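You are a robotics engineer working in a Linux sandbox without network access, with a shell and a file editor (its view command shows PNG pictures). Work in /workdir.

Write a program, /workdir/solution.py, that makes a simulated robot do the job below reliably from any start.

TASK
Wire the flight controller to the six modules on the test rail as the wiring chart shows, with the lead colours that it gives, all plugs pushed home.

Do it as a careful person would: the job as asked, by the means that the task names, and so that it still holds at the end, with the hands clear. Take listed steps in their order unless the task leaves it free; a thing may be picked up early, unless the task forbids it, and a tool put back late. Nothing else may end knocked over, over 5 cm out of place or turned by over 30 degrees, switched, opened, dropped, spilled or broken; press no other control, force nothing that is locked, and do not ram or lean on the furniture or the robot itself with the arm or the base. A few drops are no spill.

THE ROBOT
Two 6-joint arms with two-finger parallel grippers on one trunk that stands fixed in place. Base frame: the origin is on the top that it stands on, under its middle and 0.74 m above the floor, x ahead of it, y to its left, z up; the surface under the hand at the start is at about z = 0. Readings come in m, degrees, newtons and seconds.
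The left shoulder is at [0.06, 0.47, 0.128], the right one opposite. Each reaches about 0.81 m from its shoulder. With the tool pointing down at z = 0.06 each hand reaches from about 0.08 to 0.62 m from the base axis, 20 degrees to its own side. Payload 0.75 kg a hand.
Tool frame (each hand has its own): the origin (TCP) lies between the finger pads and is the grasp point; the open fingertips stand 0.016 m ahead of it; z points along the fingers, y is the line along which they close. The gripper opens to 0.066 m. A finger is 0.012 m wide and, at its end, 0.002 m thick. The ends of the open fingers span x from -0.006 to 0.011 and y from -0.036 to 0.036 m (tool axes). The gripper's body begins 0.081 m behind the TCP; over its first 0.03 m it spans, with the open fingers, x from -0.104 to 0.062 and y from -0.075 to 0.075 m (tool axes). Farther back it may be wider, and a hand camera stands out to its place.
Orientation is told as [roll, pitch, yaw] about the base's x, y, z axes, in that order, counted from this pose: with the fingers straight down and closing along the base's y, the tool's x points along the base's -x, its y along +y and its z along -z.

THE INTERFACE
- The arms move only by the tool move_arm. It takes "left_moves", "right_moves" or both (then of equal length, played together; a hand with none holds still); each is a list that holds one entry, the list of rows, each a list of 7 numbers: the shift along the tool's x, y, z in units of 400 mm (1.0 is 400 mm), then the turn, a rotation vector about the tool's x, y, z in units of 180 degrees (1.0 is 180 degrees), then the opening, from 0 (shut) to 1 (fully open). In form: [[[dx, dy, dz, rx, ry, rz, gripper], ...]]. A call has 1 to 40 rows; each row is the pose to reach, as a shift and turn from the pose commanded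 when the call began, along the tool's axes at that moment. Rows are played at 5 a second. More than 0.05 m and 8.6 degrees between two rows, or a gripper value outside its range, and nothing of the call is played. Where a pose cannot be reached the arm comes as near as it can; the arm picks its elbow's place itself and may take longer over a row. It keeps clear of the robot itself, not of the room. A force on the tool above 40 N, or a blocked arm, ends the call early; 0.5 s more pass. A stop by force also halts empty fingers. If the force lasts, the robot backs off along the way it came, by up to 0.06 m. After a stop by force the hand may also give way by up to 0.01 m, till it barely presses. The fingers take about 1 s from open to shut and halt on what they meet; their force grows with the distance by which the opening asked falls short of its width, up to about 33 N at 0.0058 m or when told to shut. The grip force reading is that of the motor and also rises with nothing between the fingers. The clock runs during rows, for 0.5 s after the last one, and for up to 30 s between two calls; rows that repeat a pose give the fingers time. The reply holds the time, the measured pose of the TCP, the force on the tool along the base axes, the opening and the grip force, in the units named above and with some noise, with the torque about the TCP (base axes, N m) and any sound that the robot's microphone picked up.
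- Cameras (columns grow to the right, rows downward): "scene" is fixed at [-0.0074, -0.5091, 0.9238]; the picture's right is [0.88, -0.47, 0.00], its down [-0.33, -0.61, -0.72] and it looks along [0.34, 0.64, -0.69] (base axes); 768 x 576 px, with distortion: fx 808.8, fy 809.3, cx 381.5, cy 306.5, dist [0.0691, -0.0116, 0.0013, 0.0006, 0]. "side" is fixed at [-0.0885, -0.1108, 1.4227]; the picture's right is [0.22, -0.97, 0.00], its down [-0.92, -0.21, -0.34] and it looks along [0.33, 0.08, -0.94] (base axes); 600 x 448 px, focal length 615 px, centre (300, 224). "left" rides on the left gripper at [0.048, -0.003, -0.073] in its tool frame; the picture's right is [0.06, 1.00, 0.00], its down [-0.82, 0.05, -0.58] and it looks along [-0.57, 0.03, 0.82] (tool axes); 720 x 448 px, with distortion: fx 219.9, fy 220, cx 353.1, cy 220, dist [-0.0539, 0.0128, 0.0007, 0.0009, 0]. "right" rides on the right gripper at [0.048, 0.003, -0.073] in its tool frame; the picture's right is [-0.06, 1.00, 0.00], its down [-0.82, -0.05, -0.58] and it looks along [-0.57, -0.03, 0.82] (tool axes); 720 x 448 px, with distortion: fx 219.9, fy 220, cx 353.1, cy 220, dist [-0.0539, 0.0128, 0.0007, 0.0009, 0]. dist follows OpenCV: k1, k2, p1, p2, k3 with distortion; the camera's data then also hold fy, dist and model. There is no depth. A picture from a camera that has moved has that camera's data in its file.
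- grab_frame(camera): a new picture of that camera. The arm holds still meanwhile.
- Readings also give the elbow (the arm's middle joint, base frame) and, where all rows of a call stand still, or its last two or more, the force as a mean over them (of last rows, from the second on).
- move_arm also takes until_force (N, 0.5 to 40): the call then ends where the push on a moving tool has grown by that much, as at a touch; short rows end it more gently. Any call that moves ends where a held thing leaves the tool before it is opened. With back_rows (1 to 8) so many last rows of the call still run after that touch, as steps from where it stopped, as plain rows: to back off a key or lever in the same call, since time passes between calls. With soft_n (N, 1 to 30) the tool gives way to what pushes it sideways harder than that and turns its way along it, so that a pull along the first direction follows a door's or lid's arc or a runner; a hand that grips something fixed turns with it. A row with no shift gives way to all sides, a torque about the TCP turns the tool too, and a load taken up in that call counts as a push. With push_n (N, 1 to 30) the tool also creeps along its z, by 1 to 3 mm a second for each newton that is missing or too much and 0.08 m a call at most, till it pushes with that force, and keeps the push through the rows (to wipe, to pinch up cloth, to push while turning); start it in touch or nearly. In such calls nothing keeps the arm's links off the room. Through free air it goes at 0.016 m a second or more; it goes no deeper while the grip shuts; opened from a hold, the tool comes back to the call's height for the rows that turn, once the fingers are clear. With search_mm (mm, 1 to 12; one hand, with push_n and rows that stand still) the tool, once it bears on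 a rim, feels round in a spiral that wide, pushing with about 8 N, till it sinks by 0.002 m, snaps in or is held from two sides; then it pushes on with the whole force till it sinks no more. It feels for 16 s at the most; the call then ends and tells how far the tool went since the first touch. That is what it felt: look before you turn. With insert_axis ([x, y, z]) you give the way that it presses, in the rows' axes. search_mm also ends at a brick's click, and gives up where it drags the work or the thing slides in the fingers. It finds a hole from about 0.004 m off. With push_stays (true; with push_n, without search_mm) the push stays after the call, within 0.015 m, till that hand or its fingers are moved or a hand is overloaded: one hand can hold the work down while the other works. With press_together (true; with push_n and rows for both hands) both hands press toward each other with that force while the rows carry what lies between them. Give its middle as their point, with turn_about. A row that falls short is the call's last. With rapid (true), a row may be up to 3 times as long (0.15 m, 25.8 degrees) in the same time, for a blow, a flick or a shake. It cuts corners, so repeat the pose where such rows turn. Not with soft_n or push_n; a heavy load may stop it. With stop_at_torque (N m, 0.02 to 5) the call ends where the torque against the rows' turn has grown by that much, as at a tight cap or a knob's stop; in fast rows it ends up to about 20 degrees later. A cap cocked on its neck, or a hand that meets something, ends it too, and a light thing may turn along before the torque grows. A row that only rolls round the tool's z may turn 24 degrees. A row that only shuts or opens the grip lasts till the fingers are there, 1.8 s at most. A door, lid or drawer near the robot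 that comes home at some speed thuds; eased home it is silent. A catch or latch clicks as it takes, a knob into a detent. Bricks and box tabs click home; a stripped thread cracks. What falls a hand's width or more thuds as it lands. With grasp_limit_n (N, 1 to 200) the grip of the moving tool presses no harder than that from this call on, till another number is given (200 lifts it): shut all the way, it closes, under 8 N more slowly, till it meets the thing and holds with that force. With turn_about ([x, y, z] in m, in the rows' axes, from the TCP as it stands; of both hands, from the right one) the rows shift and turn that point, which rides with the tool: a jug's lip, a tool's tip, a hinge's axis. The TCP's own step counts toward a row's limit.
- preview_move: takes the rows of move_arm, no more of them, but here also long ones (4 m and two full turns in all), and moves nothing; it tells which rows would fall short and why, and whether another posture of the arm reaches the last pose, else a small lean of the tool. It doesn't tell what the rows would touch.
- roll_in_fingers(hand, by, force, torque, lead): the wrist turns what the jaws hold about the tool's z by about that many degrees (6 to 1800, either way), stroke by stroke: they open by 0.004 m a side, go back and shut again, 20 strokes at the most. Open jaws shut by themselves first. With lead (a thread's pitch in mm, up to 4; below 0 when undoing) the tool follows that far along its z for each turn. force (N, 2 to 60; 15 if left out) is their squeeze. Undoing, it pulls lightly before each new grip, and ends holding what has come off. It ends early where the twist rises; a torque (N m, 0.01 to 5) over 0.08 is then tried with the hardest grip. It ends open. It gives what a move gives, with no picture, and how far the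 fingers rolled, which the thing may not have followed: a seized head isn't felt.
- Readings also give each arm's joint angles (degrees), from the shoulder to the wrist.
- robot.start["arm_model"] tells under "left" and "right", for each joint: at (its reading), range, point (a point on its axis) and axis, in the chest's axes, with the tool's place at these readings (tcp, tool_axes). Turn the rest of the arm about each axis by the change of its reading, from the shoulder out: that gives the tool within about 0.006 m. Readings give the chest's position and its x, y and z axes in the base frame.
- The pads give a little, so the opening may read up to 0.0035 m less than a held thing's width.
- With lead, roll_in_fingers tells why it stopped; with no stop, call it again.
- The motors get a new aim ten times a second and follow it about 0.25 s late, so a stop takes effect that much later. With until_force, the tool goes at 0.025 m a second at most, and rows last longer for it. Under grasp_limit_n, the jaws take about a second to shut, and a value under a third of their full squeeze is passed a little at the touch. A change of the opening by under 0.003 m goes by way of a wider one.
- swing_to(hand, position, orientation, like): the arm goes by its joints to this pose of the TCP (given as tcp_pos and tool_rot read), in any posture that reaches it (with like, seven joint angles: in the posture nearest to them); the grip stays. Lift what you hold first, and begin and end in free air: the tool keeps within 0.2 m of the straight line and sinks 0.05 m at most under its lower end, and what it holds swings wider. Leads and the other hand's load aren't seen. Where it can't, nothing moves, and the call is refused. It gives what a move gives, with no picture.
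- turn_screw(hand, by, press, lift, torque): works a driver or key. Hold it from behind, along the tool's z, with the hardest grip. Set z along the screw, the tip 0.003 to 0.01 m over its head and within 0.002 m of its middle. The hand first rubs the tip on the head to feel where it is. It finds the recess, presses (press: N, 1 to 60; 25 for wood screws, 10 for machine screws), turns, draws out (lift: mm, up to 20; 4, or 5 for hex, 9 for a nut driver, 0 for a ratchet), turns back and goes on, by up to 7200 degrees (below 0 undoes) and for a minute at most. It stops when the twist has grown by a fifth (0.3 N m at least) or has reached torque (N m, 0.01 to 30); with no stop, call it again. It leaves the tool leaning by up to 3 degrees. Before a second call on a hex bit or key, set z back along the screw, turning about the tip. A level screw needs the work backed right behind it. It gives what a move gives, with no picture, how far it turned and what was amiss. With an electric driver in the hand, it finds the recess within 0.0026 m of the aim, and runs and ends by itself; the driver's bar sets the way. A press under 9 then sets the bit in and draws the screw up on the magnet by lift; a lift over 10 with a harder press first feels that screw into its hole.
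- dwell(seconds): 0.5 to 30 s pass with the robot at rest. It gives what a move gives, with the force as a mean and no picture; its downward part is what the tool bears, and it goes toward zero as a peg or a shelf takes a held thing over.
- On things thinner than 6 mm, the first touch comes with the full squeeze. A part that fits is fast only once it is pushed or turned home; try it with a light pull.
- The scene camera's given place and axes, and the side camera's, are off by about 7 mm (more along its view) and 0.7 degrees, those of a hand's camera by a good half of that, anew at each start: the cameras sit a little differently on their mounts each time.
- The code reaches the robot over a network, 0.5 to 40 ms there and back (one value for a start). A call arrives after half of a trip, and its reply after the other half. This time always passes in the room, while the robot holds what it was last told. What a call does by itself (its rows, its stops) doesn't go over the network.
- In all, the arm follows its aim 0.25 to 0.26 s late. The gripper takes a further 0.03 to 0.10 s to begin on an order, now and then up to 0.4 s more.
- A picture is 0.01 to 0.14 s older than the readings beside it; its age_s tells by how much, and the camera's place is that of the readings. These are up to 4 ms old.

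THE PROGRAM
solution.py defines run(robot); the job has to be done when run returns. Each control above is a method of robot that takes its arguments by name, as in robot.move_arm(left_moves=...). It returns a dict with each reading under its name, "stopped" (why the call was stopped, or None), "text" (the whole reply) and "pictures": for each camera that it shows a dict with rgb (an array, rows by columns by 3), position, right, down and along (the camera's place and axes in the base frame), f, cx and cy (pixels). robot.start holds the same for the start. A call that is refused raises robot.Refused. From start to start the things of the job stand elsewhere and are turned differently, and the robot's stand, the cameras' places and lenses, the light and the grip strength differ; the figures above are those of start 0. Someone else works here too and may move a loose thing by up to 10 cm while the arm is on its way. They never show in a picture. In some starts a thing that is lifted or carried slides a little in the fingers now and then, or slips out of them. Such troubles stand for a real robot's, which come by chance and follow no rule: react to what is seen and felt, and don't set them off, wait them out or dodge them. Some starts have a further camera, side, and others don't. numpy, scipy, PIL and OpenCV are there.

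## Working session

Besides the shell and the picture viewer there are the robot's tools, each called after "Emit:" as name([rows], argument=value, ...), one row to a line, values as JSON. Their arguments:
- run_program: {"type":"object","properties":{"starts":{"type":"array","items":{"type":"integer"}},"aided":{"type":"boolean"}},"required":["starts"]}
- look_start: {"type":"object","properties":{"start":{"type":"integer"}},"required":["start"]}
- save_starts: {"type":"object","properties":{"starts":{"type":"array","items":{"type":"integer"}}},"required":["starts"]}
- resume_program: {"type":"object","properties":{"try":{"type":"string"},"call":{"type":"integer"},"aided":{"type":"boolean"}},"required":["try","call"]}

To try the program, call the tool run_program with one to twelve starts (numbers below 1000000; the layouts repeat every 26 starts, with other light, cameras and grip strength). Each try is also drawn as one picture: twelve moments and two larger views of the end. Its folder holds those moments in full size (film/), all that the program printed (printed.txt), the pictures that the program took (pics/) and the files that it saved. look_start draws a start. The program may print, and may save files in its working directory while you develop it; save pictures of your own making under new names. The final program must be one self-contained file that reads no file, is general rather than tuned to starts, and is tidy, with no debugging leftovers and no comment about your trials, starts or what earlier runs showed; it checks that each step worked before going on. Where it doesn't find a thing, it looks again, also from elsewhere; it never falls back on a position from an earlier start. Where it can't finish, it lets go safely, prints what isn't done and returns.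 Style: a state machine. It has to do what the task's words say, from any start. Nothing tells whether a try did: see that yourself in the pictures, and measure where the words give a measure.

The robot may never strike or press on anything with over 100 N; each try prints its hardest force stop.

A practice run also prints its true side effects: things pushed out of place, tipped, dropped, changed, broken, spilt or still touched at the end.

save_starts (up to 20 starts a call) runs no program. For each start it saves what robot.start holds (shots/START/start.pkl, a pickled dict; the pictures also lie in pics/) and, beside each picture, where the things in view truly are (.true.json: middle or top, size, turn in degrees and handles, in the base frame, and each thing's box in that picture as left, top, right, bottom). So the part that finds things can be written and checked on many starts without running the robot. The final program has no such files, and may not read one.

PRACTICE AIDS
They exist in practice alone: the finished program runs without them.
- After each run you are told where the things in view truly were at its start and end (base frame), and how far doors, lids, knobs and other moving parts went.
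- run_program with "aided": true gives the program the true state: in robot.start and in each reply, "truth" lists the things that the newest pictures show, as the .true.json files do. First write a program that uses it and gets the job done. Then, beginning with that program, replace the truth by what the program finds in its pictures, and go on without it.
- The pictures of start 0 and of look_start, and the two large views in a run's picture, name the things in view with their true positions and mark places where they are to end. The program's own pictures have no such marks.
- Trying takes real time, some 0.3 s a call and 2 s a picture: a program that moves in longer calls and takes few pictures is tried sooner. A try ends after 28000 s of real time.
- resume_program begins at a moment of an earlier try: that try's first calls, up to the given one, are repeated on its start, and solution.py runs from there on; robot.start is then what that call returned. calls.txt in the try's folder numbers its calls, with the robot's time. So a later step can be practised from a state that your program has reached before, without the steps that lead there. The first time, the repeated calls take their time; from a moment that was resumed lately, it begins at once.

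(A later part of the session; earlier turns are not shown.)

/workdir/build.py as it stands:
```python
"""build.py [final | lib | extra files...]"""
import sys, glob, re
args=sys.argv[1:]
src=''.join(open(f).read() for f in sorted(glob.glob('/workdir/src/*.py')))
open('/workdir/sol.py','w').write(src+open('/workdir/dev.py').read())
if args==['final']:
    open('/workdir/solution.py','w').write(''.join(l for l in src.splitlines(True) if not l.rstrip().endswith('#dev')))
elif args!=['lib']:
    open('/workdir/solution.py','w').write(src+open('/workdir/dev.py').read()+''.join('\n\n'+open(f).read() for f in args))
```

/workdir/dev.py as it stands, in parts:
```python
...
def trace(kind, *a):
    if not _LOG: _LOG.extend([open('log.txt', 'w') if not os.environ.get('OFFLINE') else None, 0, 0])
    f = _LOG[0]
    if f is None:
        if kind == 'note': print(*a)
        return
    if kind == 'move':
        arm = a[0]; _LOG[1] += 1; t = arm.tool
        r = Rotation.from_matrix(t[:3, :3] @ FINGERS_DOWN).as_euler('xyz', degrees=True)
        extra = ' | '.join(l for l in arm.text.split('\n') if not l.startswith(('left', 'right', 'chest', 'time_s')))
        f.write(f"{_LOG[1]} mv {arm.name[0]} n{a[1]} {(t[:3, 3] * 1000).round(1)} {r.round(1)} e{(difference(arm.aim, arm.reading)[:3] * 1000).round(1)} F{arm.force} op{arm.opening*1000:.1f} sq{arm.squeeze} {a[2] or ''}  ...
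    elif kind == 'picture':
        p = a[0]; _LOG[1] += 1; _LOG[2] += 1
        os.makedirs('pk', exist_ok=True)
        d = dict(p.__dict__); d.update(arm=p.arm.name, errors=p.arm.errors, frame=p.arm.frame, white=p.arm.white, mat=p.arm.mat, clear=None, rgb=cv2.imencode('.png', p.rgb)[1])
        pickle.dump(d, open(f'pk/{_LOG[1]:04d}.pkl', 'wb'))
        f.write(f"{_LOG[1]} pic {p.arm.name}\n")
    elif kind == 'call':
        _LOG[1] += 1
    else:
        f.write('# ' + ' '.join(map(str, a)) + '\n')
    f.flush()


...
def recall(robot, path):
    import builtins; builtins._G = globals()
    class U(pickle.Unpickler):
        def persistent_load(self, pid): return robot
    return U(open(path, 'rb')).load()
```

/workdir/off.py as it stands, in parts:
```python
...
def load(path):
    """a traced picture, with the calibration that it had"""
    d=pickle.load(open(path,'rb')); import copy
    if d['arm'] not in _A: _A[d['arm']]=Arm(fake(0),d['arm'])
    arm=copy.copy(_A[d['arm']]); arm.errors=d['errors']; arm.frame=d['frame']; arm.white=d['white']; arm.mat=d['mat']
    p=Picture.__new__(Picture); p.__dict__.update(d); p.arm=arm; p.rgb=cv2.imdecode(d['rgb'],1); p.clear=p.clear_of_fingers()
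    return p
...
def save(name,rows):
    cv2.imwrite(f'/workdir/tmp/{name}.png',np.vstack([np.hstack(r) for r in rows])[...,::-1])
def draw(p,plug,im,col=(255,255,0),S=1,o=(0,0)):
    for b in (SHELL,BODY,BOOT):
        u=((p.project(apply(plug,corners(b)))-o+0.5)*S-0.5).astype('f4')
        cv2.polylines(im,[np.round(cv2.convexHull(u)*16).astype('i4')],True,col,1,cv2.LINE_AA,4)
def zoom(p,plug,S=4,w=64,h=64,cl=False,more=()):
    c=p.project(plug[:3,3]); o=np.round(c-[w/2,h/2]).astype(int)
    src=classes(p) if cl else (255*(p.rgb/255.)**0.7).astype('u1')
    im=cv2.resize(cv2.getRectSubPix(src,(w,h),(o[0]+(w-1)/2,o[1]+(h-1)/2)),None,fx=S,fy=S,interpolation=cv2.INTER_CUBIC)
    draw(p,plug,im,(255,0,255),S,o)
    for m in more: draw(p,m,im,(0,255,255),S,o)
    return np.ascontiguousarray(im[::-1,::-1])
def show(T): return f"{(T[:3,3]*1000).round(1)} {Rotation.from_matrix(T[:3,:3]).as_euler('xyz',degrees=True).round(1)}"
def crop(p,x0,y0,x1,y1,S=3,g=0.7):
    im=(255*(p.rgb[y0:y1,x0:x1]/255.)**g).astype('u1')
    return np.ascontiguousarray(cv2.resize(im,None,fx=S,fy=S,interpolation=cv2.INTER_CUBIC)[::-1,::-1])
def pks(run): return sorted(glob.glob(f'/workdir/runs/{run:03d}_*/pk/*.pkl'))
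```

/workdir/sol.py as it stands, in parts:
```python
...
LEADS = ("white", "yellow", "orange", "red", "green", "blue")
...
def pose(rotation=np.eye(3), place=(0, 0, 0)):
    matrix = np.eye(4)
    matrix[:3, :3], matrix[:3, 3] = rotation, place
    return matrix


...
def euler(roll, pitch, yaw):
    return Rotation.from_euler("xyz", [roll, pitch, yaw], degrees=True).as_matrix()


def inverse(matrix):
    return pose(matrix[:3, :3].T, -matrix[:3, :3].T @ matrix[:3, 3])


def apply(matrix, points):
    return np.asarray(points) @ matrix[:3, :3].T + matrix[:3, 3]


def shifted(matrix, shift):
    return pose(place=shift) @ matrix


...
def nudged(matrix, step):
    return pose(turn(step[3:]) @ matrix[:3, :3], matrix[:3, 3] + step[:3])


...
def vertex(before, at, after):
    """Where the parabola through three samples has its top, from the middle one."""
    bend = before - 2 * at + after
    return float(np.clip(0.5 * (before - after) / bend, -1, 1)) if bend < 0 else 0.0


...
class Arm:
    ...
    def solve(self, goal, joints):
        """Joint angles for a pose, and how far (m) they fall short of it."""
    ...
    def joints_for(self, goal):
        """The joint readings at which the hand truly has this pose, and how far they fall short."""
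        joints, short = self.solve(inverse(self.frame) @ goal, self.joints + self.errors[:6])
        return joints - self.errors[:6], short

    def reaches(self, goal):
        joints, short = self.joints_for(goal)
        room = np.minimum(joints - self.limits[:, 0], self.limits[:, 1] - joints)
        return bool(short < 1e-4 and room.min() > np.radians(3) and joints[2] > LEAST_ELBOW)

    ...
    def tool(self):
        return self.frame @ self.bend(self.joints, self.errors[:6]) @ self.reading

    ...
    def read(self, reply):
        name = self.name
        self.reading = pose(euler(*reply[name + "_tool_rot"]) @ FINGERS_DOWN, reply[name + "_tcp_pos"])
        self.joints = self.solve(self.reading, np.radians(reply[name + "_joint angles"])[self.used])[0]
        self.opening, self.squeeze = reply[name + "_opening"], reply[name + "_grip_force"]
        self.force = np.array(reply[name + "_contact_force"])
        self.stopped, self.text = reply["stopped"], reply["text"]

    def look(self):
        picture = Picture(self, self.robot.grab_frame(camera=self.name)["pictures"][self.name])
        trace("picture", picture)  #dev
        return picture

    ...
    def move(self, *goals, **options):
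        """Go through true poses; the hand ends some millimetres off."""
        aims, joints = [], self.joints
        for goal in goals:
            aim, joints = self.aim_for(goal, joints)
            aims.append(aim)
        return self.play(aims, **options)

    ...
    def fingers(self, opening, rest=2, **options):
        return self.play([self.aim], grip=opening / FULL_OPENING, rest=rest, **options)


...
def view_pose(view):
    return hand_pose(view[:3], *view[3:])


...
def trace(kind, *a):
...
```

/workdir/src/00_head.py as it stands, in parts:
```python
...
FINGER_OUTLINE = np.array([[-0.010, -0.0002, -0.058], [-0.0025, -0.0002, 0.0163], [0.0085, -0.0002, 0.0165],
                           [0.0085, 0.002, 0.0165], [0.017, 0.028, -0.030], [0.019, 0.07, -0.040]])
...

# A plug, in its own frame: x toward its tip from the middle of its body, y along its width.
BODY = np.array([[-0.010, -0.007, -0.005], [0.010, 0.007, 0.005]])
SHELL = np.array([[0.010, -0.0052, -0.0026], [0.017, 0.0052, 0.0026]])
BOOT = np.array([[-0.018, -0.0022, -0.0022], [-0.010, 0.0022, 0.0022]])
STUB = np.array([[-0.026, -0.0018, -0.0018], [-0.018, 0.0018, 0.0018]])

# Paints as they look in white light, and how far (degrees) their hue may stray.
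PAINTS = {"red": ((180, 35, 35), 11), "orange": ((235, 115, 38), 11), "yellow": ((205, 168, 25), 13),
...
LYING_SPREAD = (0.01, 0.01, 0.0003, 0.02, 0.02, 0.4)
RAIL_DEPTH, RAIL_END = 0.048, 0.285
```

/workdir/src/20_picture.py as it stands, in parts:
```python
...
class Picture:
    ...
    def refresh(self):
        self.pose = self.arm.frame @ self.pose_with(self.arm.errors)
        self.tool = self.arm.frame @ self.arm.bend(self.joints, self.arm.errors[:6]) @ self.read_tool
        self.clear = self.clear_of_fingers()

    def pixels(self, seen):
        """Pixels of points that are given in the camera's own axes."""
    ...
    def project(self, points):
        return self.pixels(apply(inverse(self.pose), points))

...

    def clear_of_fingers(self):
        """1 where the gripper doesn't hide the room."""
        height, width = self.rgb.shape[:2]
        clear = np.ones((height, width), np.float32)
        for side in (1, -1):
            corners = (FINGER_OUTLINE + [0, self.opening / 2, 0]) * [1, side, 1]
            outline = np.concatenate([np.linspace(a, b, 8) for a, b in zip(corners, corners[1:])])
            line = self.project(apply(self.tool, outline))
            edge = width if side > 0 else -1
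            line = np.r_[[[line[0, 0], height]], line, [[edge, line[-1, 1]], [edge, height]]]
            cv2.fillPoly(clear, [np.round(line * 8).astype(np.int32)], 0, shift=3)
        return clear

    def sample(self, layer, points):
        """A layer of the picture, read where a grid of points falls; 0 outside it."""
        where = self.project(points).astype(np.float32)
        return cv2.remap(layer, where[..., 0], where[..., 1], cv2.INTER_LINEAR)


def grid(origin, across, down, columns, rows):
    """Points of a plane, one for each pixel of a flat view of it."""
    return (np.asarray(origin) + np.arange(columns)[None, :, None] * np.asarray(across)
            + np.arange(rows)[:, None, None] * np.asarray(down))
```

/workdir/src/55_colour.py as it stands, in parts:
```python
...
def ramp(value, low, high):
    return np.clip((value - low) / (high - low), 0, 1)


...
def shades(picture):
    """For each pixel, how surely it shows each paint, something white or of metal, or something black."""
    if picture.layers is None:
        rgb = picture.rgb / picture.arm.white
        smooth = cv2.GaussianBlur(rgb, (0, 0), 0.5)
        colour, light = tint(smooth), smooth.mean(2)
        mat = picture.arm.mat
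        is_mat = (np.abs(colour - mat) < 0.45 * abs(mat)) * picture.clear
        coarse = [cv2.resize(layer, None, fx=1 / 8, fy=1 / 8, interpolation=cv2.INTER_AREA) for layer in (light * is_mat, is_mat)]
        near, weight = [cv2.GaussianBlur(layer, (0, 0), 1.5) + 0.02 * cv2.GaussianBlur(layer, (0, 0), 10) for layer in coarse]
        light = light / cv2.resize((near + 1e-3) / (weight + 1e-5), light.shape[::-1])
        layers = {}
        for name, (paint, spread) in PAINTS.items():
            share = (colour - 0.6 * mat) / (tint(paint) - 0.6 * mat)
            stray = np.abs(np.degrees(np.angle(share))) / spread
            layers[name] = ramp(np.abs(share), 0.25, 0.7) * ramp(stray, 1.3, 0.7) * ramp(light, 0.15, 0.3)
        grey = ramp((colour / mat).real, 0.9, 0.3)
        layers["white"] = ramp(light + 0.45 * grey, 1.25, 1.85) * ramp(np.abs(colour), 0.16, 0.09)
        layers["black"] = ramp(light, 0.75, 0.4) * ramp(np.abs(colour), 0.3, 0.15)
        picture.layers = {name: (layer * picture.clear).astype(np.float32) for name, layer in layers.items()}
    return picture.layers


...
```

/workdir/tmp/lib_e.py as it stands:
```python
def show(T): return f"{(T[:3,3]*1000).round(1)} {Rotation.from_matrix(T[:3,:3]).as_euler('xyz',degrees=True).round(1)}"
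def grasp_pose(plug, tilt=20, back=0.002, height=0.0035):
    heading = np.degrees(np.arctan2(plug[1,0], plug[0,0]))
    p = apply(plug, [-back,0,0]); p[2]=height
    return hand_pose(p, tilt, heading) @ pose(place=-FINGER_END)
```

View /workdir/tmp/a.png

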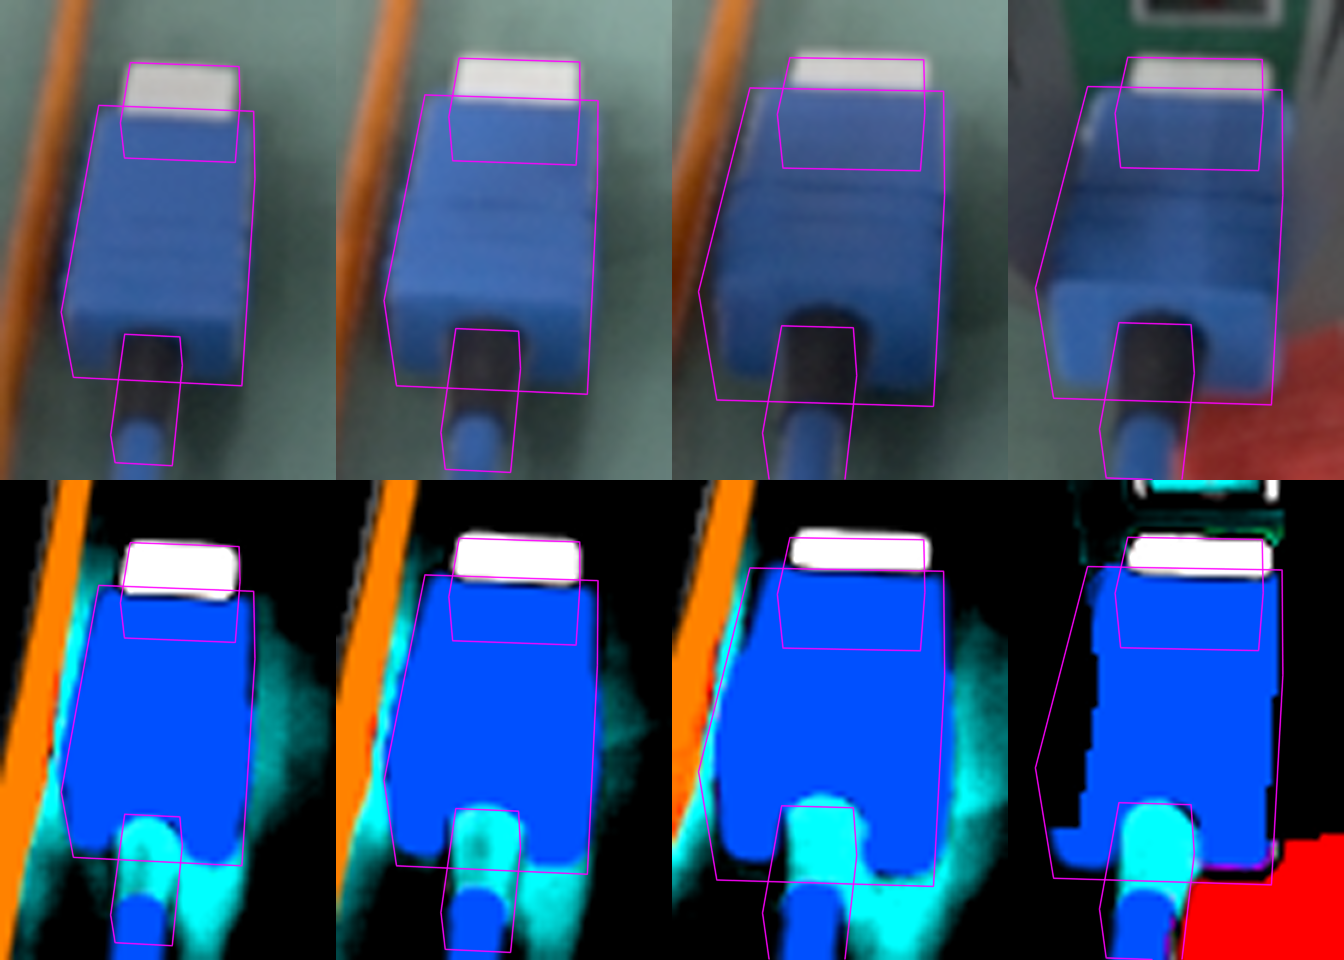

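```bash
cd /workdir && python3 - <<'EOF'
s=open('src/00_head.py').read()
a=s.index('# A plug, in its own frame'); b=s.index('# Paints as they look')
s=s[:a]+'''# A plug, in its own frame: x toward its tip from the middle of its body, y along its width.
BODY_HALF, TIP = np.array([0.010, 0.007, 0.005]), 0.0167

'''+s[b:]
open('src/00_head.py','w').write(s)
s=open('src/55_colour.py').read()
s=s.replace("picture.layers = {name: (layer * picture.clear).astype(np.float32) for name, layer in layers.items()}","picture.layers = {name: layer.astype(np.float32) for name, layer in layers.items()}")
open('src/55_colour.py','w').write(s)
EOF
cat > src/60_plugs.py <<'EOF'


# --------------------------------------------------------------------------- plugs

def block(start, end, width, height, bevel):
    """Corners of a bevelled block that lies along x."""
    signs = np.array(list(itertools.product((-1, 1), repeat=3)))
    half = np.array([end - start, width, height]) / 2
    return np.concatenate([signs * (half - bevel * (1 - axis)) for axis in np.eye(3)]) + [(start + end) / 2, 0, 0]


def cone(start, end, first, last):
    angles = np.arange(10) * np.pi / 5
    return np.array([(x, r * np.cos(a), r * np.sin(a)) for x, r in ((start, first), (end, last)) for a in angles])


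PARTS = {"shell": block(0.009, TIP, 0.0104, 0.0052, 0.0004), "body": block(-0.010, 0.010, 0.014, 0.010, 0.0005),
         "boot": cone(-0.010, -0.0175, 0.0028, 0.002), "stub": cone(-0.0175, -0.024, 0.00175, 0.00175)}


class Outline:
    """The outline of one part of a plug in a picture."""

    def __init__(self, picture, plug, part):
        points = PARTS[part]
        pixels = picture.project(apply(plug, points))
        order = cv2.convexHull(pixels.astype(np.float32), returnPoints=False)[:, 0]
        self.part, self.points, self.pixels = part, points[order], pixels[order]
        along = np.roll(self.pixels, -1, 0) - self.pixels
        self.lengths = np.maximum(np.linalg.norm(along, axis=1), 1e-9)
        self.outward = along[:, ::-1] * [1, -1] / self.lengths[:, None]

    def depth(self, pixels):
        """How far pixels lie within it."""
        return ((self.pixels * self.outward).sum(1) - pixels @ self.outward.T).min(-1)

    def marks(self, spacing):
        """Points of the plug, spread evenly along the outline, with the way out at each."""
        ends = np.cumsum(self.lengths)
        way = np.arange(spacing / 2, ends[-1], spacing)
        side = np.searchsorted(ends, way)
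        share = ((ends[side] - way) / self.lengths[side])[:, None]
        return self.points[side] * share + np.roll(self.points, -1, 0)[side] * (1 - share), self.outward[side]


def outlines(picture, plug):
    """The outlines of a plug's parts, the farthest part first."""
    eye = apply(inverse(plug), picture.pose[:3, 3])[0]
    order = sorted(PARTS, key=lambda part: -max(PARTS[part][:, 0].min() - eye, eye - PARTS[part][:, 0].max()))
    return [Outline(picture, plug, part) for part in order]


def shade_of(part, colour):
    return {"shell": "white", "boot": "black"}.get(part, colour)


def read_at(layer, pixels):
    pixels = np.asarray(pixels, np.float32)
    flat = pixels.reshape(-1, 2) if pixels.ndim == 2 else pixels
    return cv2.remap(layer, flat[..., 0], flat[..., 1], cv2.INTER_LINEAR).reshape(pixels.shape[:-1] + layer.shape[2:])


def plug_edges(picture, colour, plug, reach):
    """Where the plug's outline truly shows, within reach pixels: points, ways out, pixels found, weights."""
    shapes, found = outlines(picture, plug), []
    steps = np.arange(-reach - 2, reach + 2.1, 0.5)
    for rank, shape in enumerate(shapes):
        points, outward = shape.marks(max(1.5, shape.lengths.sum() / 60))
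        pixels = picture.project(apply(plug, points))
        keep = np.ones(len(points), bool)
        if shape.part == "stub":
            keep = points[:, 0] > PARTS["stub"][:, 0].max() - 1e-5
        for other_rank, other in enumerate(shapes):
            alike = shade_of(other.part, colour) == shade_of(shape.part, colour)
            if other_rank > rank or (alike and other is not shape):
                keep &= other.depth(pixels + outward) < 0
        if not keep.any():
            continue
        points, outward = points[keep], outward[keep]
        lines = pixels[keep][:, None] + steps[:, None] * outward[:, None]
        shade = read_at(shades(picture)[shade_of(shape.part, colour)], lines)
        rgb = cv2.GaussianBlur(read_at(picture.rgb, lines).astype(np.float32), (5, 1), 1.0)
        slope = np.linalg.norm(rgb[:, 5:-3] - rgb[:, 3:-5], axis=2)
        drop = np.clip(shade[:, 1:-7] - shade[:, 7:-1], 0, 1)
        score = drop * slope / (1 + (steps[4:-4] / reach) ** 2)
        rows, best = np.arange(len(score)), np.clip(score.argmax(1), 1, score.shape[1] - 2)
        for _ in range(2):
            best = np.clip(best + slope[rows[:, None], best[:, None] + [-1, 0, 1]].argmax(1) - 1, 1, score.shape[1] - 2)
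        offset = steps[4 + best] + 0.5 * np.array([vertex(*slope[k, b - 1:b + 2]) for k, b in enumerate(best)])
        edge = pixels[keep] + offset[:, None] * outward
        weight = (ramp(drop[rows, best], 0.2, 0.7) * ramp(slope[rows, best], 4, 25)
                  * (read_at(picture.clear_inside, edge) > 0.99) * (0.5 if shape.part == "boot" else 1))
        found.append((points, outward, edge, weight))
    return [np.concatenate(column) for column in zip(*found)] if found else None


def agreement(picture, colour, plug):
    """Up to 1: whether body, shell and boot show where they should, and the paint ends there. None if out of sight."""
    shapes, layers = outlines(picture, plug), shades(picture)
    pixels = np.concatenate([shape.pixels for shape in shapes])
    low, high = pixels.min(0), pixels.max(0)
    size = np.linalg.norm(high - low)
    margin = 0.15 * size
    pixels = np.stack(np.meshgrid(*np.linspace(low - margin, high + margin, 44).T), -1).reshape(-1, 2)
    clear = read_at(picture.clear_inside, pixels) > 0.99
    depths = np.array([shape.depth(pixels) for shape in shapes])
    shown, weights = [], []
    for rank, shape in enumerate(shapes):
        inside = (depths[rank] > 0.01 * size) & (depths[rank + 1:] < -0.01 * size).all(0)
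        if shape.part == "body":
            body = depths[rank]
            if (inside & clear).sum() < 0.6 * max(inside.sum(), 1):
                return None
        if shape.part != "stub" and (inside & clear).sum() >= 3:
            shown.append(read_at(layers[shade_of(shape.part, colour)], pixels[inside & clear]).mean())
            weights.append({"body": 0.55, "shell": 0.3, "boot": 0.15}[shape.part])
    rim = clear & (body > -0.09 * size) & (depths.max(0) < -0.02 * size - 0.5)
    spill = read_at(layers[colour], pixels[rim]).mean() if rim.any() else 0
    return float(np.average(shown, weights=weights) - 0.7 * spill) if shown else None


def fit_plug(pictures, colour, start, spread, reaches=(0.004, 0.002, 0.001, 0.001)):
    """The pose near start that explains the pictures best, and its agreement with them.

    spread tells how far it may be off along and about the plug's own axes."""
    step, spread = np.zeros(6), np.asarray(spread)

    def plug(values):
        return start @ nudged(np.eye(4), values * spread)

    for reach in reaches:
        views = []
        for picture in pictures:
            scale = picture.focal[0] / np.linalg.norm((picture.pose - plug(step))[:3, 3])
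            pixels = max(2, round(reach * scale))
            edges = picture.shows(plug(step)[:3, 3]) and plug_edges(picture, colour, plug(step), pixels)
            if edges:
                views.append((picture, 0.25 * pixels, *edges))
        if not views:
            return start, 0.0
        tolerance = np.concatenate([np.full(len(view[2]), view[1]) for view in views])
        weight = np.concatenate([view[5] for view in views])

        def misses(values):
            trial = plug(values)
            return np.concatenate([((picture.project(apply(trial, points)) - edge) * outward).sum(1)
                                   for picture, _, points, outward, edge, _ in views])

        miss = misses(step)
        slopes = np.stack([misses(step + d) - miss for d in 1e-3 * np.eye(6)], 1) / 1e-3
        change = np.zeros(6)
        for slack in (3, 1.5, 1, 1):
            trust = weight / (1 + ((miss + slopes @ change) / (slack * tolerance)) ** 2) / (2 * tolerance) ** 2
            change = -np.linalg.solve((slopes.T * trust) @ slopes + np.eye(6), (slopes.T * trust) @ miss + step)
        step = step + change
    scores = [agreement(view[0], colour, plug(step)) for view in views]
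    return plug(step), float(np.mean([score for score in scores if score is not None] or [0]))


def spot_plugs(picture, colour, middle, reach):
    """Plugs of a colour that lie within reach (x, y) of a point of the bench: (agreement, pose), the best first."""
    size, layers = 0.001, shades(picture)
    rows, columns = (2 * np.asarray(reach) / size).astype(int)
    points = grid((middle[0] + reach[0], middle[1] + reach[1], BODY_HALF[2] + 0.001), (0, -size, 0), (-size, 0, 0), columns, rows)
    paint = cv2.GaussianBlur(picture.sample(layers[colour] * picture.clear, points), (0, 0), 0.0045 / size)
    steep = np.linalg.norm(points - picture.pose[:3, 3], axis=2) < 2.3 * picture.pose[2, 3]
    peaks = (paint > 0.55) & (paint >= cv2.dilate(paint, np.ones((13, 13)))) & steep & ~on_rail(points)
    probes = [(layers[colour], 0.45, [(x, y, 0.002) for x in (-0.007, 0, 0.007) for y in (-0.004, 0.004)]),
              (layers["white"], 0.3, [(x, y, 0.002) for x in (0.013, 0.016) for y in (-0.003, 0.003)]),
              (layers["black"], 0.25, [(x, 0, 0.001) for x in (-0.0135, -0.016)]),
              (layers[colour], 0.15, [(x, 0, -0.001) for x in (-0.025, -0.030)]),
              (layers[colour], -0.4, [(x, y, 0) for x in (-0.008, 0.008) for y in (-0.013, 0.013)] + [(0.03, 0, 0)])]
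    trials = np.array([pose(euler(0, 0, yaw)) @ pose(place=(x, y, 0))
                       for yaw in range(0, 360, 10) for x in (-0.008, -0.004, 0, 0.004) for y in (-0.003, 0, 0.003)])
    found = []
    for peak in points[peaks][np.argsort(-paint[peaks])][:14]:
        place = np.r_[peak[:2], BODY_HALF[2]]
        score = sum(weight * picture.sample(layer, (trials[:, :3, :3] @ np.transpose(spots)).transpose(0, 2, 1)
                                            + trials[:, None, :3, 3] + place).mean(1) for layer, weight, spots in probes)
        start = shifted(trials[score.argmax()], place)
        if score.max() > 0.5 and all(np.linalg.norm((start - plug)[:3, 3]) > 0.008 for _, plug in found):
            plug, score = fit_plug([picture], colour, start, LYING_SPREAD)
            found.append((score, plug))
    return sorted(found, key=lambda item: -item[0])


def on_rail(points, margin=0.0):
    return (points[..., 0] > -margin) & (points[..., 0] < RAIL_DEPTH + margin) & (np.abs(points[..., 1]) < RAIL_END + margin)
EOF
python3 - <<'EOF'
s=open('/workdir/src/20_picture.py').read()
s=s.replace('''        self.clear = self.clear_of_fingers()

    def pixels''','''        self.clear = self.clear_of_fingers(0.0)
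        self.clear_inside = self.clear_of_fingers(0.0012)

    def pixels''')
s=s.replace('''    def clear_of_fingers(self):
        """1 where the gripper doesn't hide the room."""''','''    def shows(self, point):
        """Whether a point lies within the picture."""
        seen = apply(inverse(self.pose), point)
        pixel = self.pixels(seen)
        return bool(seen[2] > 0.02 and (pixel > 0).all() and (pixel < self.rgb.shape[1::-1]).all())

    def clear_of_fingers(self, pad):
        """1 where the gripper doesn't hide the room; with a pad, also what lies between its fingers."""''')
s=s.replace("corners = (FINGER_OUTLINE + [0, self.opening / 2, 0]) * [1, side, 1]","corners = (FINGER_OUTLINE + [0, self.opening / 2 + pad, 0]) * [1, side, 1]")
open('/workdir/src/20_picture.py','w').write(s)
s=open('/workdir/off.py').read()
s=s.replace("p.clear=p.clear_of_fingers()","p.refresh()")
a=s.index("def draw("); b=s.index("def zoom(")
s=s[:a]+'''def draw(p,plug,im,col=(255,255,0),S=1,o=(0,0)):
    for sh in outlines(p,plug):
        if sh.part!='stub': cv2.polylines(im,[np.round(((sh.pixels-o+0.5)*S-0.5)*16).astype('i4')],True,col,1,cv2.LINE_AA,4)
'''+s[b:]
s=s.replace("def zoom(p,plug,S=4,w=64,h=64,cl=False,more=()):","def zoom(p,plug,S=4,w=64,h=64,cl=False,more=(),edges=None):")
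s=s.replace("    for m in more: draw","""    if edges:
        for e,wt in zip(*plug_edges(p,edges,plug,2)[2:]):
            if wt>0.1: cv2.circle(im,tuple(np.round(((e-o+0.5)*S-0.5)*16).astype(int).tolist()),16,(0,int(255*wt),0),-1,cv2.LINE_AA,4)
    for m in more: draw""")
open('/workdir/off.py','w').write(s)
s=open('/workdir/dev.py').read()
s=s.replace("clear=None","clear=None, clear_inside=None")
open('/workdir/dev.py','w').write(s)
EOF
python3 build.py lib && python3 - <<'EOF'
from off import *
L,R,plug,g=recall(None,'runs/008_start15/state/held.pkl')
P=[load(f) for f in pks(8)]; Q=[load(f) for f in pks(10)]
for p in P+Q: shades(p)
t=time.time()
T,a=fit_plug(P[:4],'blue',plug,(0.01,0.01,0.01,0.3,0.3,0.3)); print(show(T),a,time.time()-t)
for p in P[:4]:
    f,a=fit_plug([p],'blue',plug,(0.01,0.01,0.01,0.3,0.3,0.3)); print(show(f),a)
held=inverse(P[4].tool)@T; print(show(held)); held[1,3]=0.0006
for p in P[4:]+Q[:3]:
    f,a=fit_plug([p],'blue',p.tool@held,(0.005,0.001,0.005,0.05,0.3,0.05)); print(show(inverse(p.tool)@f),a)
items=[(P[1],T),(P[2],T),(P[3],T),(Q[1],Q[1].tool@held)]
save('a',[[zoom(p,T,6,56,80,cl,edges='blue') for p,T in items] for cl in (0,1)])
EOF
```

```text
[-113.9   43.7    4.9] [-1.9 -0.2 -2.1] 0.9483525001851376 0.1840524673461914
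[-110.8   43.8   -1.5] [ -5.8 -13.1  -3. ] 0.9764517617411912
[-113.1   44.1    3.1] [-4.3 -1.6 -2.2] 0.9575462526263436
[-113.6   43.8    4.5] [-2.8 -0.  -2.2] 0.9599298705114051
[-113.4   43.4    4.9] [-1.6  0.8 -2. ] 0.9607632799074053
[ 0.3 -0.4 15.1] [178.2 -19.9 179.6]
[-1.4  0.1 18. ] [ 179.1  -18.6 -179.5] 0.9568278265185655
[-1.6  0.4 18.2] [ 179.3  -18.8 -179.3] 0.9677064687013627
[-1.4  0.5 17.4] [ 179.2  -19.6 -179.4] 0.9636944651603699
[-1.   0.4 16.9] [ 179.2  -19.8 -179.9] 0.952845323085785
[-0.2  0.3 16.3] [ 179.4  -19.7 -179.9] 0.9702409595251085
[-0.5  0.2 16.8] [ 179.   -19.5 -179.6] 0.9761972752196016
```

View /workdir/tmp/a.png

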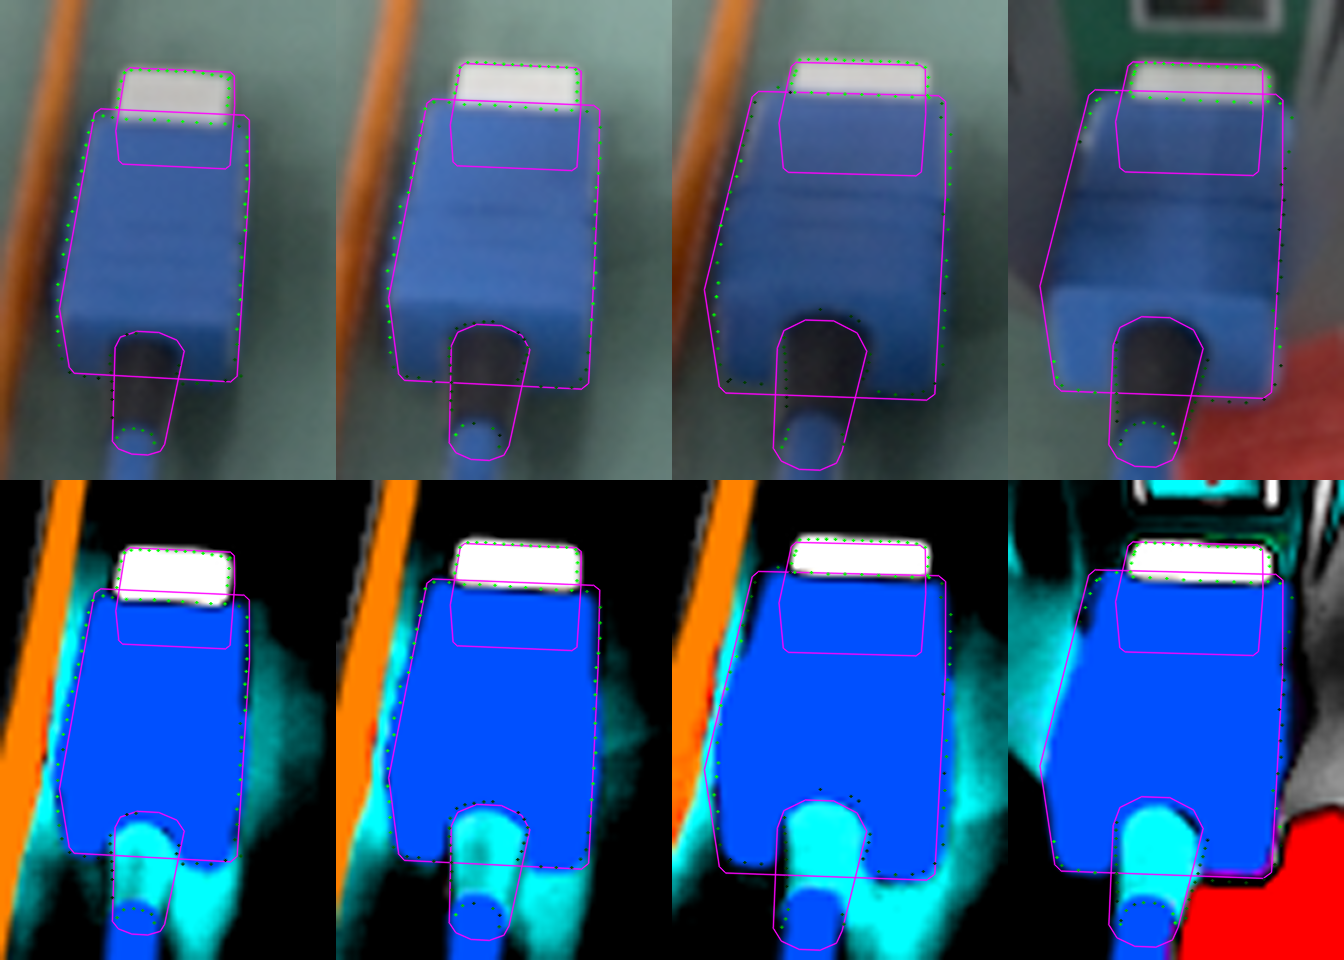

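```bash
cd /workdir && cat > tmp/dims.py <<'EOF'
from off import *
import sol
L,R=recall(None,'runs/007_start15/state/survey.pkl')
S=[load(f) for f in pks(7)]; S=[p for p in S if p.arm.name=='left']
for p in S: p.arm=L; p.refresh()
P=[load(f) for f in pks(8)]
sets=[]
for c in LEADS:
    f=spot_plugs(S[2] if c in('green','orange','blue') else S[4],c,(-0.15,0.0),(0.15,0.32))
    print(c,[(round(a,2),show(T)) for a,T in f[:3]])
    for a,T in f[:2]:
        if a>0.6:
            V=[p for p in S+P[:3] if np.linalg.norm((p.pose-T)[:3,3])<0.2 and p.shows(T[:3,3]) and (agreement(p,c,T) or 0)>0.6]
            if len(V)>=3: sets.append([c,T,V])
d=dict(hl=0.010,w=0.014,h=0.010,tip=TIP,sw=0.0104,sh=0.0052,r=0.0028,end=0.0175)
def setp(d):
    PARTS.update(shell=block(0.009,d['tip'],d['sw'],d['sh'],0.0004),body=block(-d['hl'],d['hl'],d['w'],d['h'],float(sys.argv[1])),boot=cone(-d['hl'],-d['end'],d['r'],0.002),stub=cone(-d['end'],-0.024,0.00175,0.00175))
for it in range(4):
    setp(d); N=np.zeros((8,8)); b=np.zeros(8); rr=[]
    for s in sets:
        c,T,V=s; T,a=fit_plug(V,c,T,(0.01,0.01,0.01,0.3,0.3,0.3),(0.002,0.001)); s[1]=T
        if it==3: print(c,len(V),show(T),round(a,2))
        J=[];r=[]
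        for p in V:
            pts,out,edge,w=plug_edges(p,c,T,2)
            f=lambda T,pts:((p.project(apply(T,pts))-edge)*out).sum(1)
            m=f(T,pts); w=np.sqrt(w/(1+(m/0.5)**2))
            Jp=[(f(T@nudged(np.eye(4),e),pts)-m)/1e-6 for e in 1e-6*np.eye(6)]
            shell=(pts[:,0]>0.0089)&(np.abs(pts[:,1])<d['sw']/2+1e-5)&(np.abs(pts[:,2])<d['sh']/2+1e-5)
            boot=(pts[:,0]<-d['hl']+1e-6)&(np.hypot(pts[:,1],pts[:,2])<d['r']+1e-5); body=~shell&~boot
            sh=((-pts[:,0]-d['hl'])/(d['end']-d['hl']))[:,None]
            D=[body[:,None]*pts*[1/d['hl'],0,0]-boot[:,None]*(1-sh)*[1,0,0],body[:,None]*pts*[0,1/d['w'],0],body[:,None]*pts*[0,0,1/d['h']],shell[:,None]*(pts-0.009)*[1/(d['tip']-0.009),0,0],shell[:,None]*pts*[0,1/d['sw'],0],shell[:,None]*pts*[0,0,1/d['sh']],boot[:,None]*(1-sh)*pts*[0,1/d['r'],1/d['r']],-1*boot[:,None]*sh*[1,0,0]]
            Jd=[(f(T,pts+1e-6*x)-m)/1e-6 for x in D]
            J.append(np.array(Jp+Jd).T*w[:,None]); r.append(m*w); rr+=list(np.abs(m[w>0.3]))
        J=np.vstack(J); r=np.concatenate(r); A=J.T@J; g=J.T@r
        K=A[6:,:6]@np.linalg.inv(A[:6,:6]); N+=A[6:,6:]-K@A[:6,6:]; b+=g[6:]-K@g[:6]
    ch=-np.linalg.solve(N,b)
    for k,x in zip(d,ch): d[k]+=x
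    print(np.median(rr).round(3),{k:round(v*1000,2) for k,v in d.items()})
EOF
python3 tmp/dims.py 0.0005; python3 tmp/dims.py 0.0009 | tail -1
```

```text
white [(0.96, '[ -93.3 -107.4    5. ] [-0.1  0.1  6.4]'), (0.95, '[ -88.4 -151.3    5. ] [-0.3  0.1  6.7]')]
yellow [(0.94, '[-115.4 -197.7    5. ] [-0.2 -0.   3.1]'), (0.92, '[-112.2 -241.6    5. ] [-0.1  0.   4.1]')]
orange [(0.9, '[-26.7  59.5   5. ] [-0.2 -0.   6.5]'), (0.89, '[-31.8 103.3   5. ] [-0.  -0.1  6.5]')]
red [(0.88, '[-45.2  -8.1   5. ] [ 0.1 -0.1 12.2]'), (0.86, '[-35.9 -50.9   5. ] [ 0.1 -0.1 11.9]')]
green [(0.91, '[-64.3 224.3   5. ] [ 0.  -0.2 -8.5]'), (0.9, '[-57.8 267.7   5. ] [-0.  -0.2 -9. ]')]
blue [(0.95, '[-113.6   43.7    5. ] [-0.3 -0.1 -2.5]'), (0.95, '[-115.3   -0.3    5. ] [-0.1 -0.1 -2.5]')]
0.363 {'hl': np.float64(9.82), 'w': np.float64(13.95), 'h': np.float64(9.77), 'tip': np.float64(17.02), 'sw': np.float64(10.24), 'sh': np.float64(5.29), 'r': np.float64(2.87), 'end': np.float64(17.18)}
0.3 {'hl': np.float64(9.8), 'w': np.float64(13.95), 'h': np.float64(9.64), 'tip': np.float64(17.1), 'sw': np.float64(10.19), 'sh': np.float64(5.31), 'r': np.float64(2.9), 'end': np.float64(17.1)}
0.286 {'hl': np.float64(9.79), 'w': np.float64(13.95), 'h': np.float64(9.57), 'tip': np.float64(17.14), 'sw': np.float64(10.17), 'sh': np.float64(5.32), 'r': np.float64(2.9), 'end': np.float64(17.06)}
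white 3 [ -93.7 -107.     4.6] [2.2 0.9 6.4] 0.88
orange 6 [-27.   59.7   4.4] [-2.2  0.9  6.6] 0.91
orange 5 [-32.1 103.2   4.4] [-1.6  0.6  6.5] 0.96
red 4 [-45.2  -8.1   4.3] [ 0.6  0.6 12. ] 0.95
red 5 [-36.1 -51.2   4.2] [-0.5  0.3 11.8] 0.95
blue 5 [-113.8   43.8    4.4] [-2.9 -0.1 -2. ] 0.96
blue 4 [-115.2   -0.4    4.2] [-3.1  0.8 -2.9] 0.96
0.281 {'hl': np.float64(9.79), 'w': np.float64(13.95), 'h': np.float64(9.55), 'tip': np.float64(17.16), 'sw': np.float64(10.16), 'sh': np.float64(5.32), 'r': np.float64(2.91), 'end': np.float64(17.04)}
0.273 {'hl': np.float64(9.9), 'w': np.float64(14.11), 'h': np.float64(10.06), 'tip': np.float64(17.15), 'sw': np.float64(10.16), 'sh': np.float64(5.32), 'r': np.float64(2.91), 'end': np.float64(17.05)}
```

```bash
cd /workdir && sed -i 's/BODY_HALF, TIP = np.array(\[0.010, 0.007, 0.005\]), 0.0167/BODY_HALF, TIP = np.array([0.010, 0.007, 0.005]), 0.017/' src/00_head.py && python3 - <<'EOF'
s=open('/workdir/src/60_plugs.py').read()
a=s.index('PARTS = {'); b=s.index('class Outline')
s=s[:a]+'''PARTS = {"shell": block(0.009, TIP, 0.0102, 0.0053, 0.0004), "body": block(-0.010, 0.010, 0.014, 0.010, 0.0009),
         "boot": cone(-0.010, -TIP, 0.0029, 0.002), "stub": cone(-TIP, -0.024, 0.00175, 0.00175)}


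'''+s[b:]
open('/workdir/src/60_plugs.py','w').write(s)
EOF
cat > tmp/e6.py <<'EOF'
def run(robot):
    L, R = recall(robot, '/workdir/runs/007_start15/state/survey.pkl')
    L.read(robot.start); R.read(robot.start); L.aim=L.reading
    for v in [(-0.06,0.17,0.22,5,0),(-0.05,-0.04,0.22,10,0),(-0.10,-0.13,0.20,10,0),(-0.16,0.1,0.22,0,0),(-0.10,0.1,0.26,-10,0),(-0.04,0.0,0.19,65,0),(-0.0,0.0,0.16,60,0)]:
        g=view_pose(v); trace('note',v,L.reaches(g),np.degrees(L.joints_for(g)[0]).round())
        if L.reaches(g): L.move(g,rest=1,grip=1); L.look()
    trace('note',np.degrees(L.limits).round())
EOF
python3 build.py tmp/lib_e.py tmp/e6.py
```

```text
(no output)
```

Emit:
resume_program(try="007_start15", call=61)

```text
start 15: the program ran to its end; ended at 117 s after 14 calls; force stops 0; side effects: none; picture: runs/013_start15/film.png
truly, at the start (base frame, m): blue signal lead middle [0.256, 0.217, 0.002]; blue signal plug middle [0.358, 0.236, 0.005], turned -92.0 degrees; blue signal plug middle [0.357, 0.192, 0.005], turned -92.0 degrees; yellow signal lead middle [0.256, -0.034, 0.002]; yellow signal plug middle [0.356, -0.006, 0.005], turned -86.0 degrees; yellow signal plug middle [0.359, -0.049, 0.005], turned -86.0 degrees; green signal lead middle [0.311, 0.454, 0.002]; green signal plug middle [0.414, 0.46, 0.005], turned -99.0 degrees; green signal plug middle [0.408, 0.417, 0.005], turned -99.0 degrees; white signal lead middle [0.28, 0.051, 0.002]; white signal plug middle [0.378, 0.085, 0.005], turned -83.0 degrees; white signal plug middle [0.383, 0.041, 0.005], turned -83.0 degrees; orange signal lead middle [0.342, 0.271, 0.002]; orange signal plug middle [0.44, 0.295, 0.005], turned -83.0 degrees; orange signal plug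 middle [0.445, 0.252, 0.005], turned -83.0 degrees; red signal lead middle [0.332, 0.142, 0.002]
truly, at the end (base frame, m): blue signal lead middle [0.256, 0.217, 0.002]; blue signal plug middle [0.358, 0.236, 0.005], turned -92.0 degrees; blue signal plug middle [0.357, 0.192, 0.005], turned -92.0 degrees; yellow signal lead middle [0.256, -0.034, 0.002]; yellow signal plug middle [0.356, -0.006, 0.005], turned -86.0 degrees; yellow signal plug middle [0.359, -0.049, 0.005], turned -86.0 degrees; green signal lead middle [0.311, 0.454, 0.002]; green signal plug middle [0.414, 0.46, 0.005], turned -99.0 degrees; green signal plug middle [0.408, 0.417, 0.005], turned -99.0 degrees; white signal lead middle [0.28, 0.051, 0.002]; white signal plug middle [0.378, 0.085, 0.005], turned -83.0 degrees; white signal plug middle [0.383, 0.041, 0.005], turned -83.0 degrees; orange signal lead middle [0.342, 0.271, 0.002]; orange signal plug middle [0.44, 0.295, 0.005], turned -83.0 degrees; orange signal plug middle [0.445, 0.252, 0.005], turned -83.0 degrees; red signal lead middle [0.332, 0.142, 0.002]
```

```bash
cd /workdir && cat runs/013_start15/log.txt; python3 - <<'EOF'
from off import *
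P=[load(f) for f in pks(13)]
ims=[crop(p,0,0,720,448,1,1) for p in P]
if len(ims)%2: ims.append(ims[0]*0)
save('a',[ims[k:k+2] for k in range(0,len(ims),2)])
EOF
```

```text
# (-0.06, 0.17, 0.22, 5, 0) True [18. -1. 93. -2. 84. 19.]
1 mv l n6 [-61.6 169.8 220.3] [-0.  -4.6 -0.5] e[ 2.6 -0.9  1.9] F[-5.1  1.8 -2.4] op66.0 sq0.1  
2 pic left
# (-0.05, -0.04, 0.22, 10, 0) True [44. 20. 64. -7. 89. 45.]
3 mv l n7 [-51.5 -40.2 219.5] [ 0.1 -9.7 -0.4] e[ 1.  -0.8  2.8] F[-5.8  5.4 -4.3] op66.0 sq0.1  
4 pic left
# (-0.1, -0.13, 0.2, 10, 0) True [55. 28. 54. -8. 92. 56.]
5 mv l n4 [-101.7 -130.2  197.7] [ 0.4 -9.7 -0.5] e[ 1.  -0.7  4.8] F[-5.7  8.6 -3.5] op66.0 sq0.0  
6 pic left
# (-0.16, 0.1, 0.22, 0, 0) True [ 35.  -9. 102.   0.  88.  36.]
7 mv l n7 [-158.3   99.4  219.8] [ 0.1 -0.2 -0.1] e[-2.9  0.7  1.8] F[ 4.2 -2.7  1.2] op66.0 sq0.0  
8 pic left
# (-0.1, 0.1, 0.26, -10, 0) True [ 27.   6.  76.   5. 107.  29.]
9 mv l n3 [-100.2  100.1  261.5] [ 0.1 10.  -0.3] e[ 0.1 -0.7  0.5] F[-5.7  2.5 -3.9] op66.0 sq0.1  
10 pic left
# (-0.04, 0.0, 0.19, 65, 0) True [ 55.   3. 116. -81.  49. 110.]
11 mv l n12 [-40.5  -0.6 195.4] [ -1.5 -65.    0.8] e[-1.   0.4 -3.1] F[ 0.8 -1.   2.2] op66.0 sq0.1  
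12 pic left
# (-0.0, 0.0, 0.16, 60, 0) True [ 49.  10. 111. -78.  43. 105.]
13 mv l n3 [ -0.8   1.1 159.3] [  0.2 -59.9  -0.2] e[ 1.3 -1.8  2.7] F[-3.9  4.5 -0.5] op66.0 sq0.0  
14 pic left
# [[-175.  175.]
 [-104.   70.]
 [   2.  178.]
 [-175.  175.]
 [-105.  126.]
 [-175.  175.]]
```

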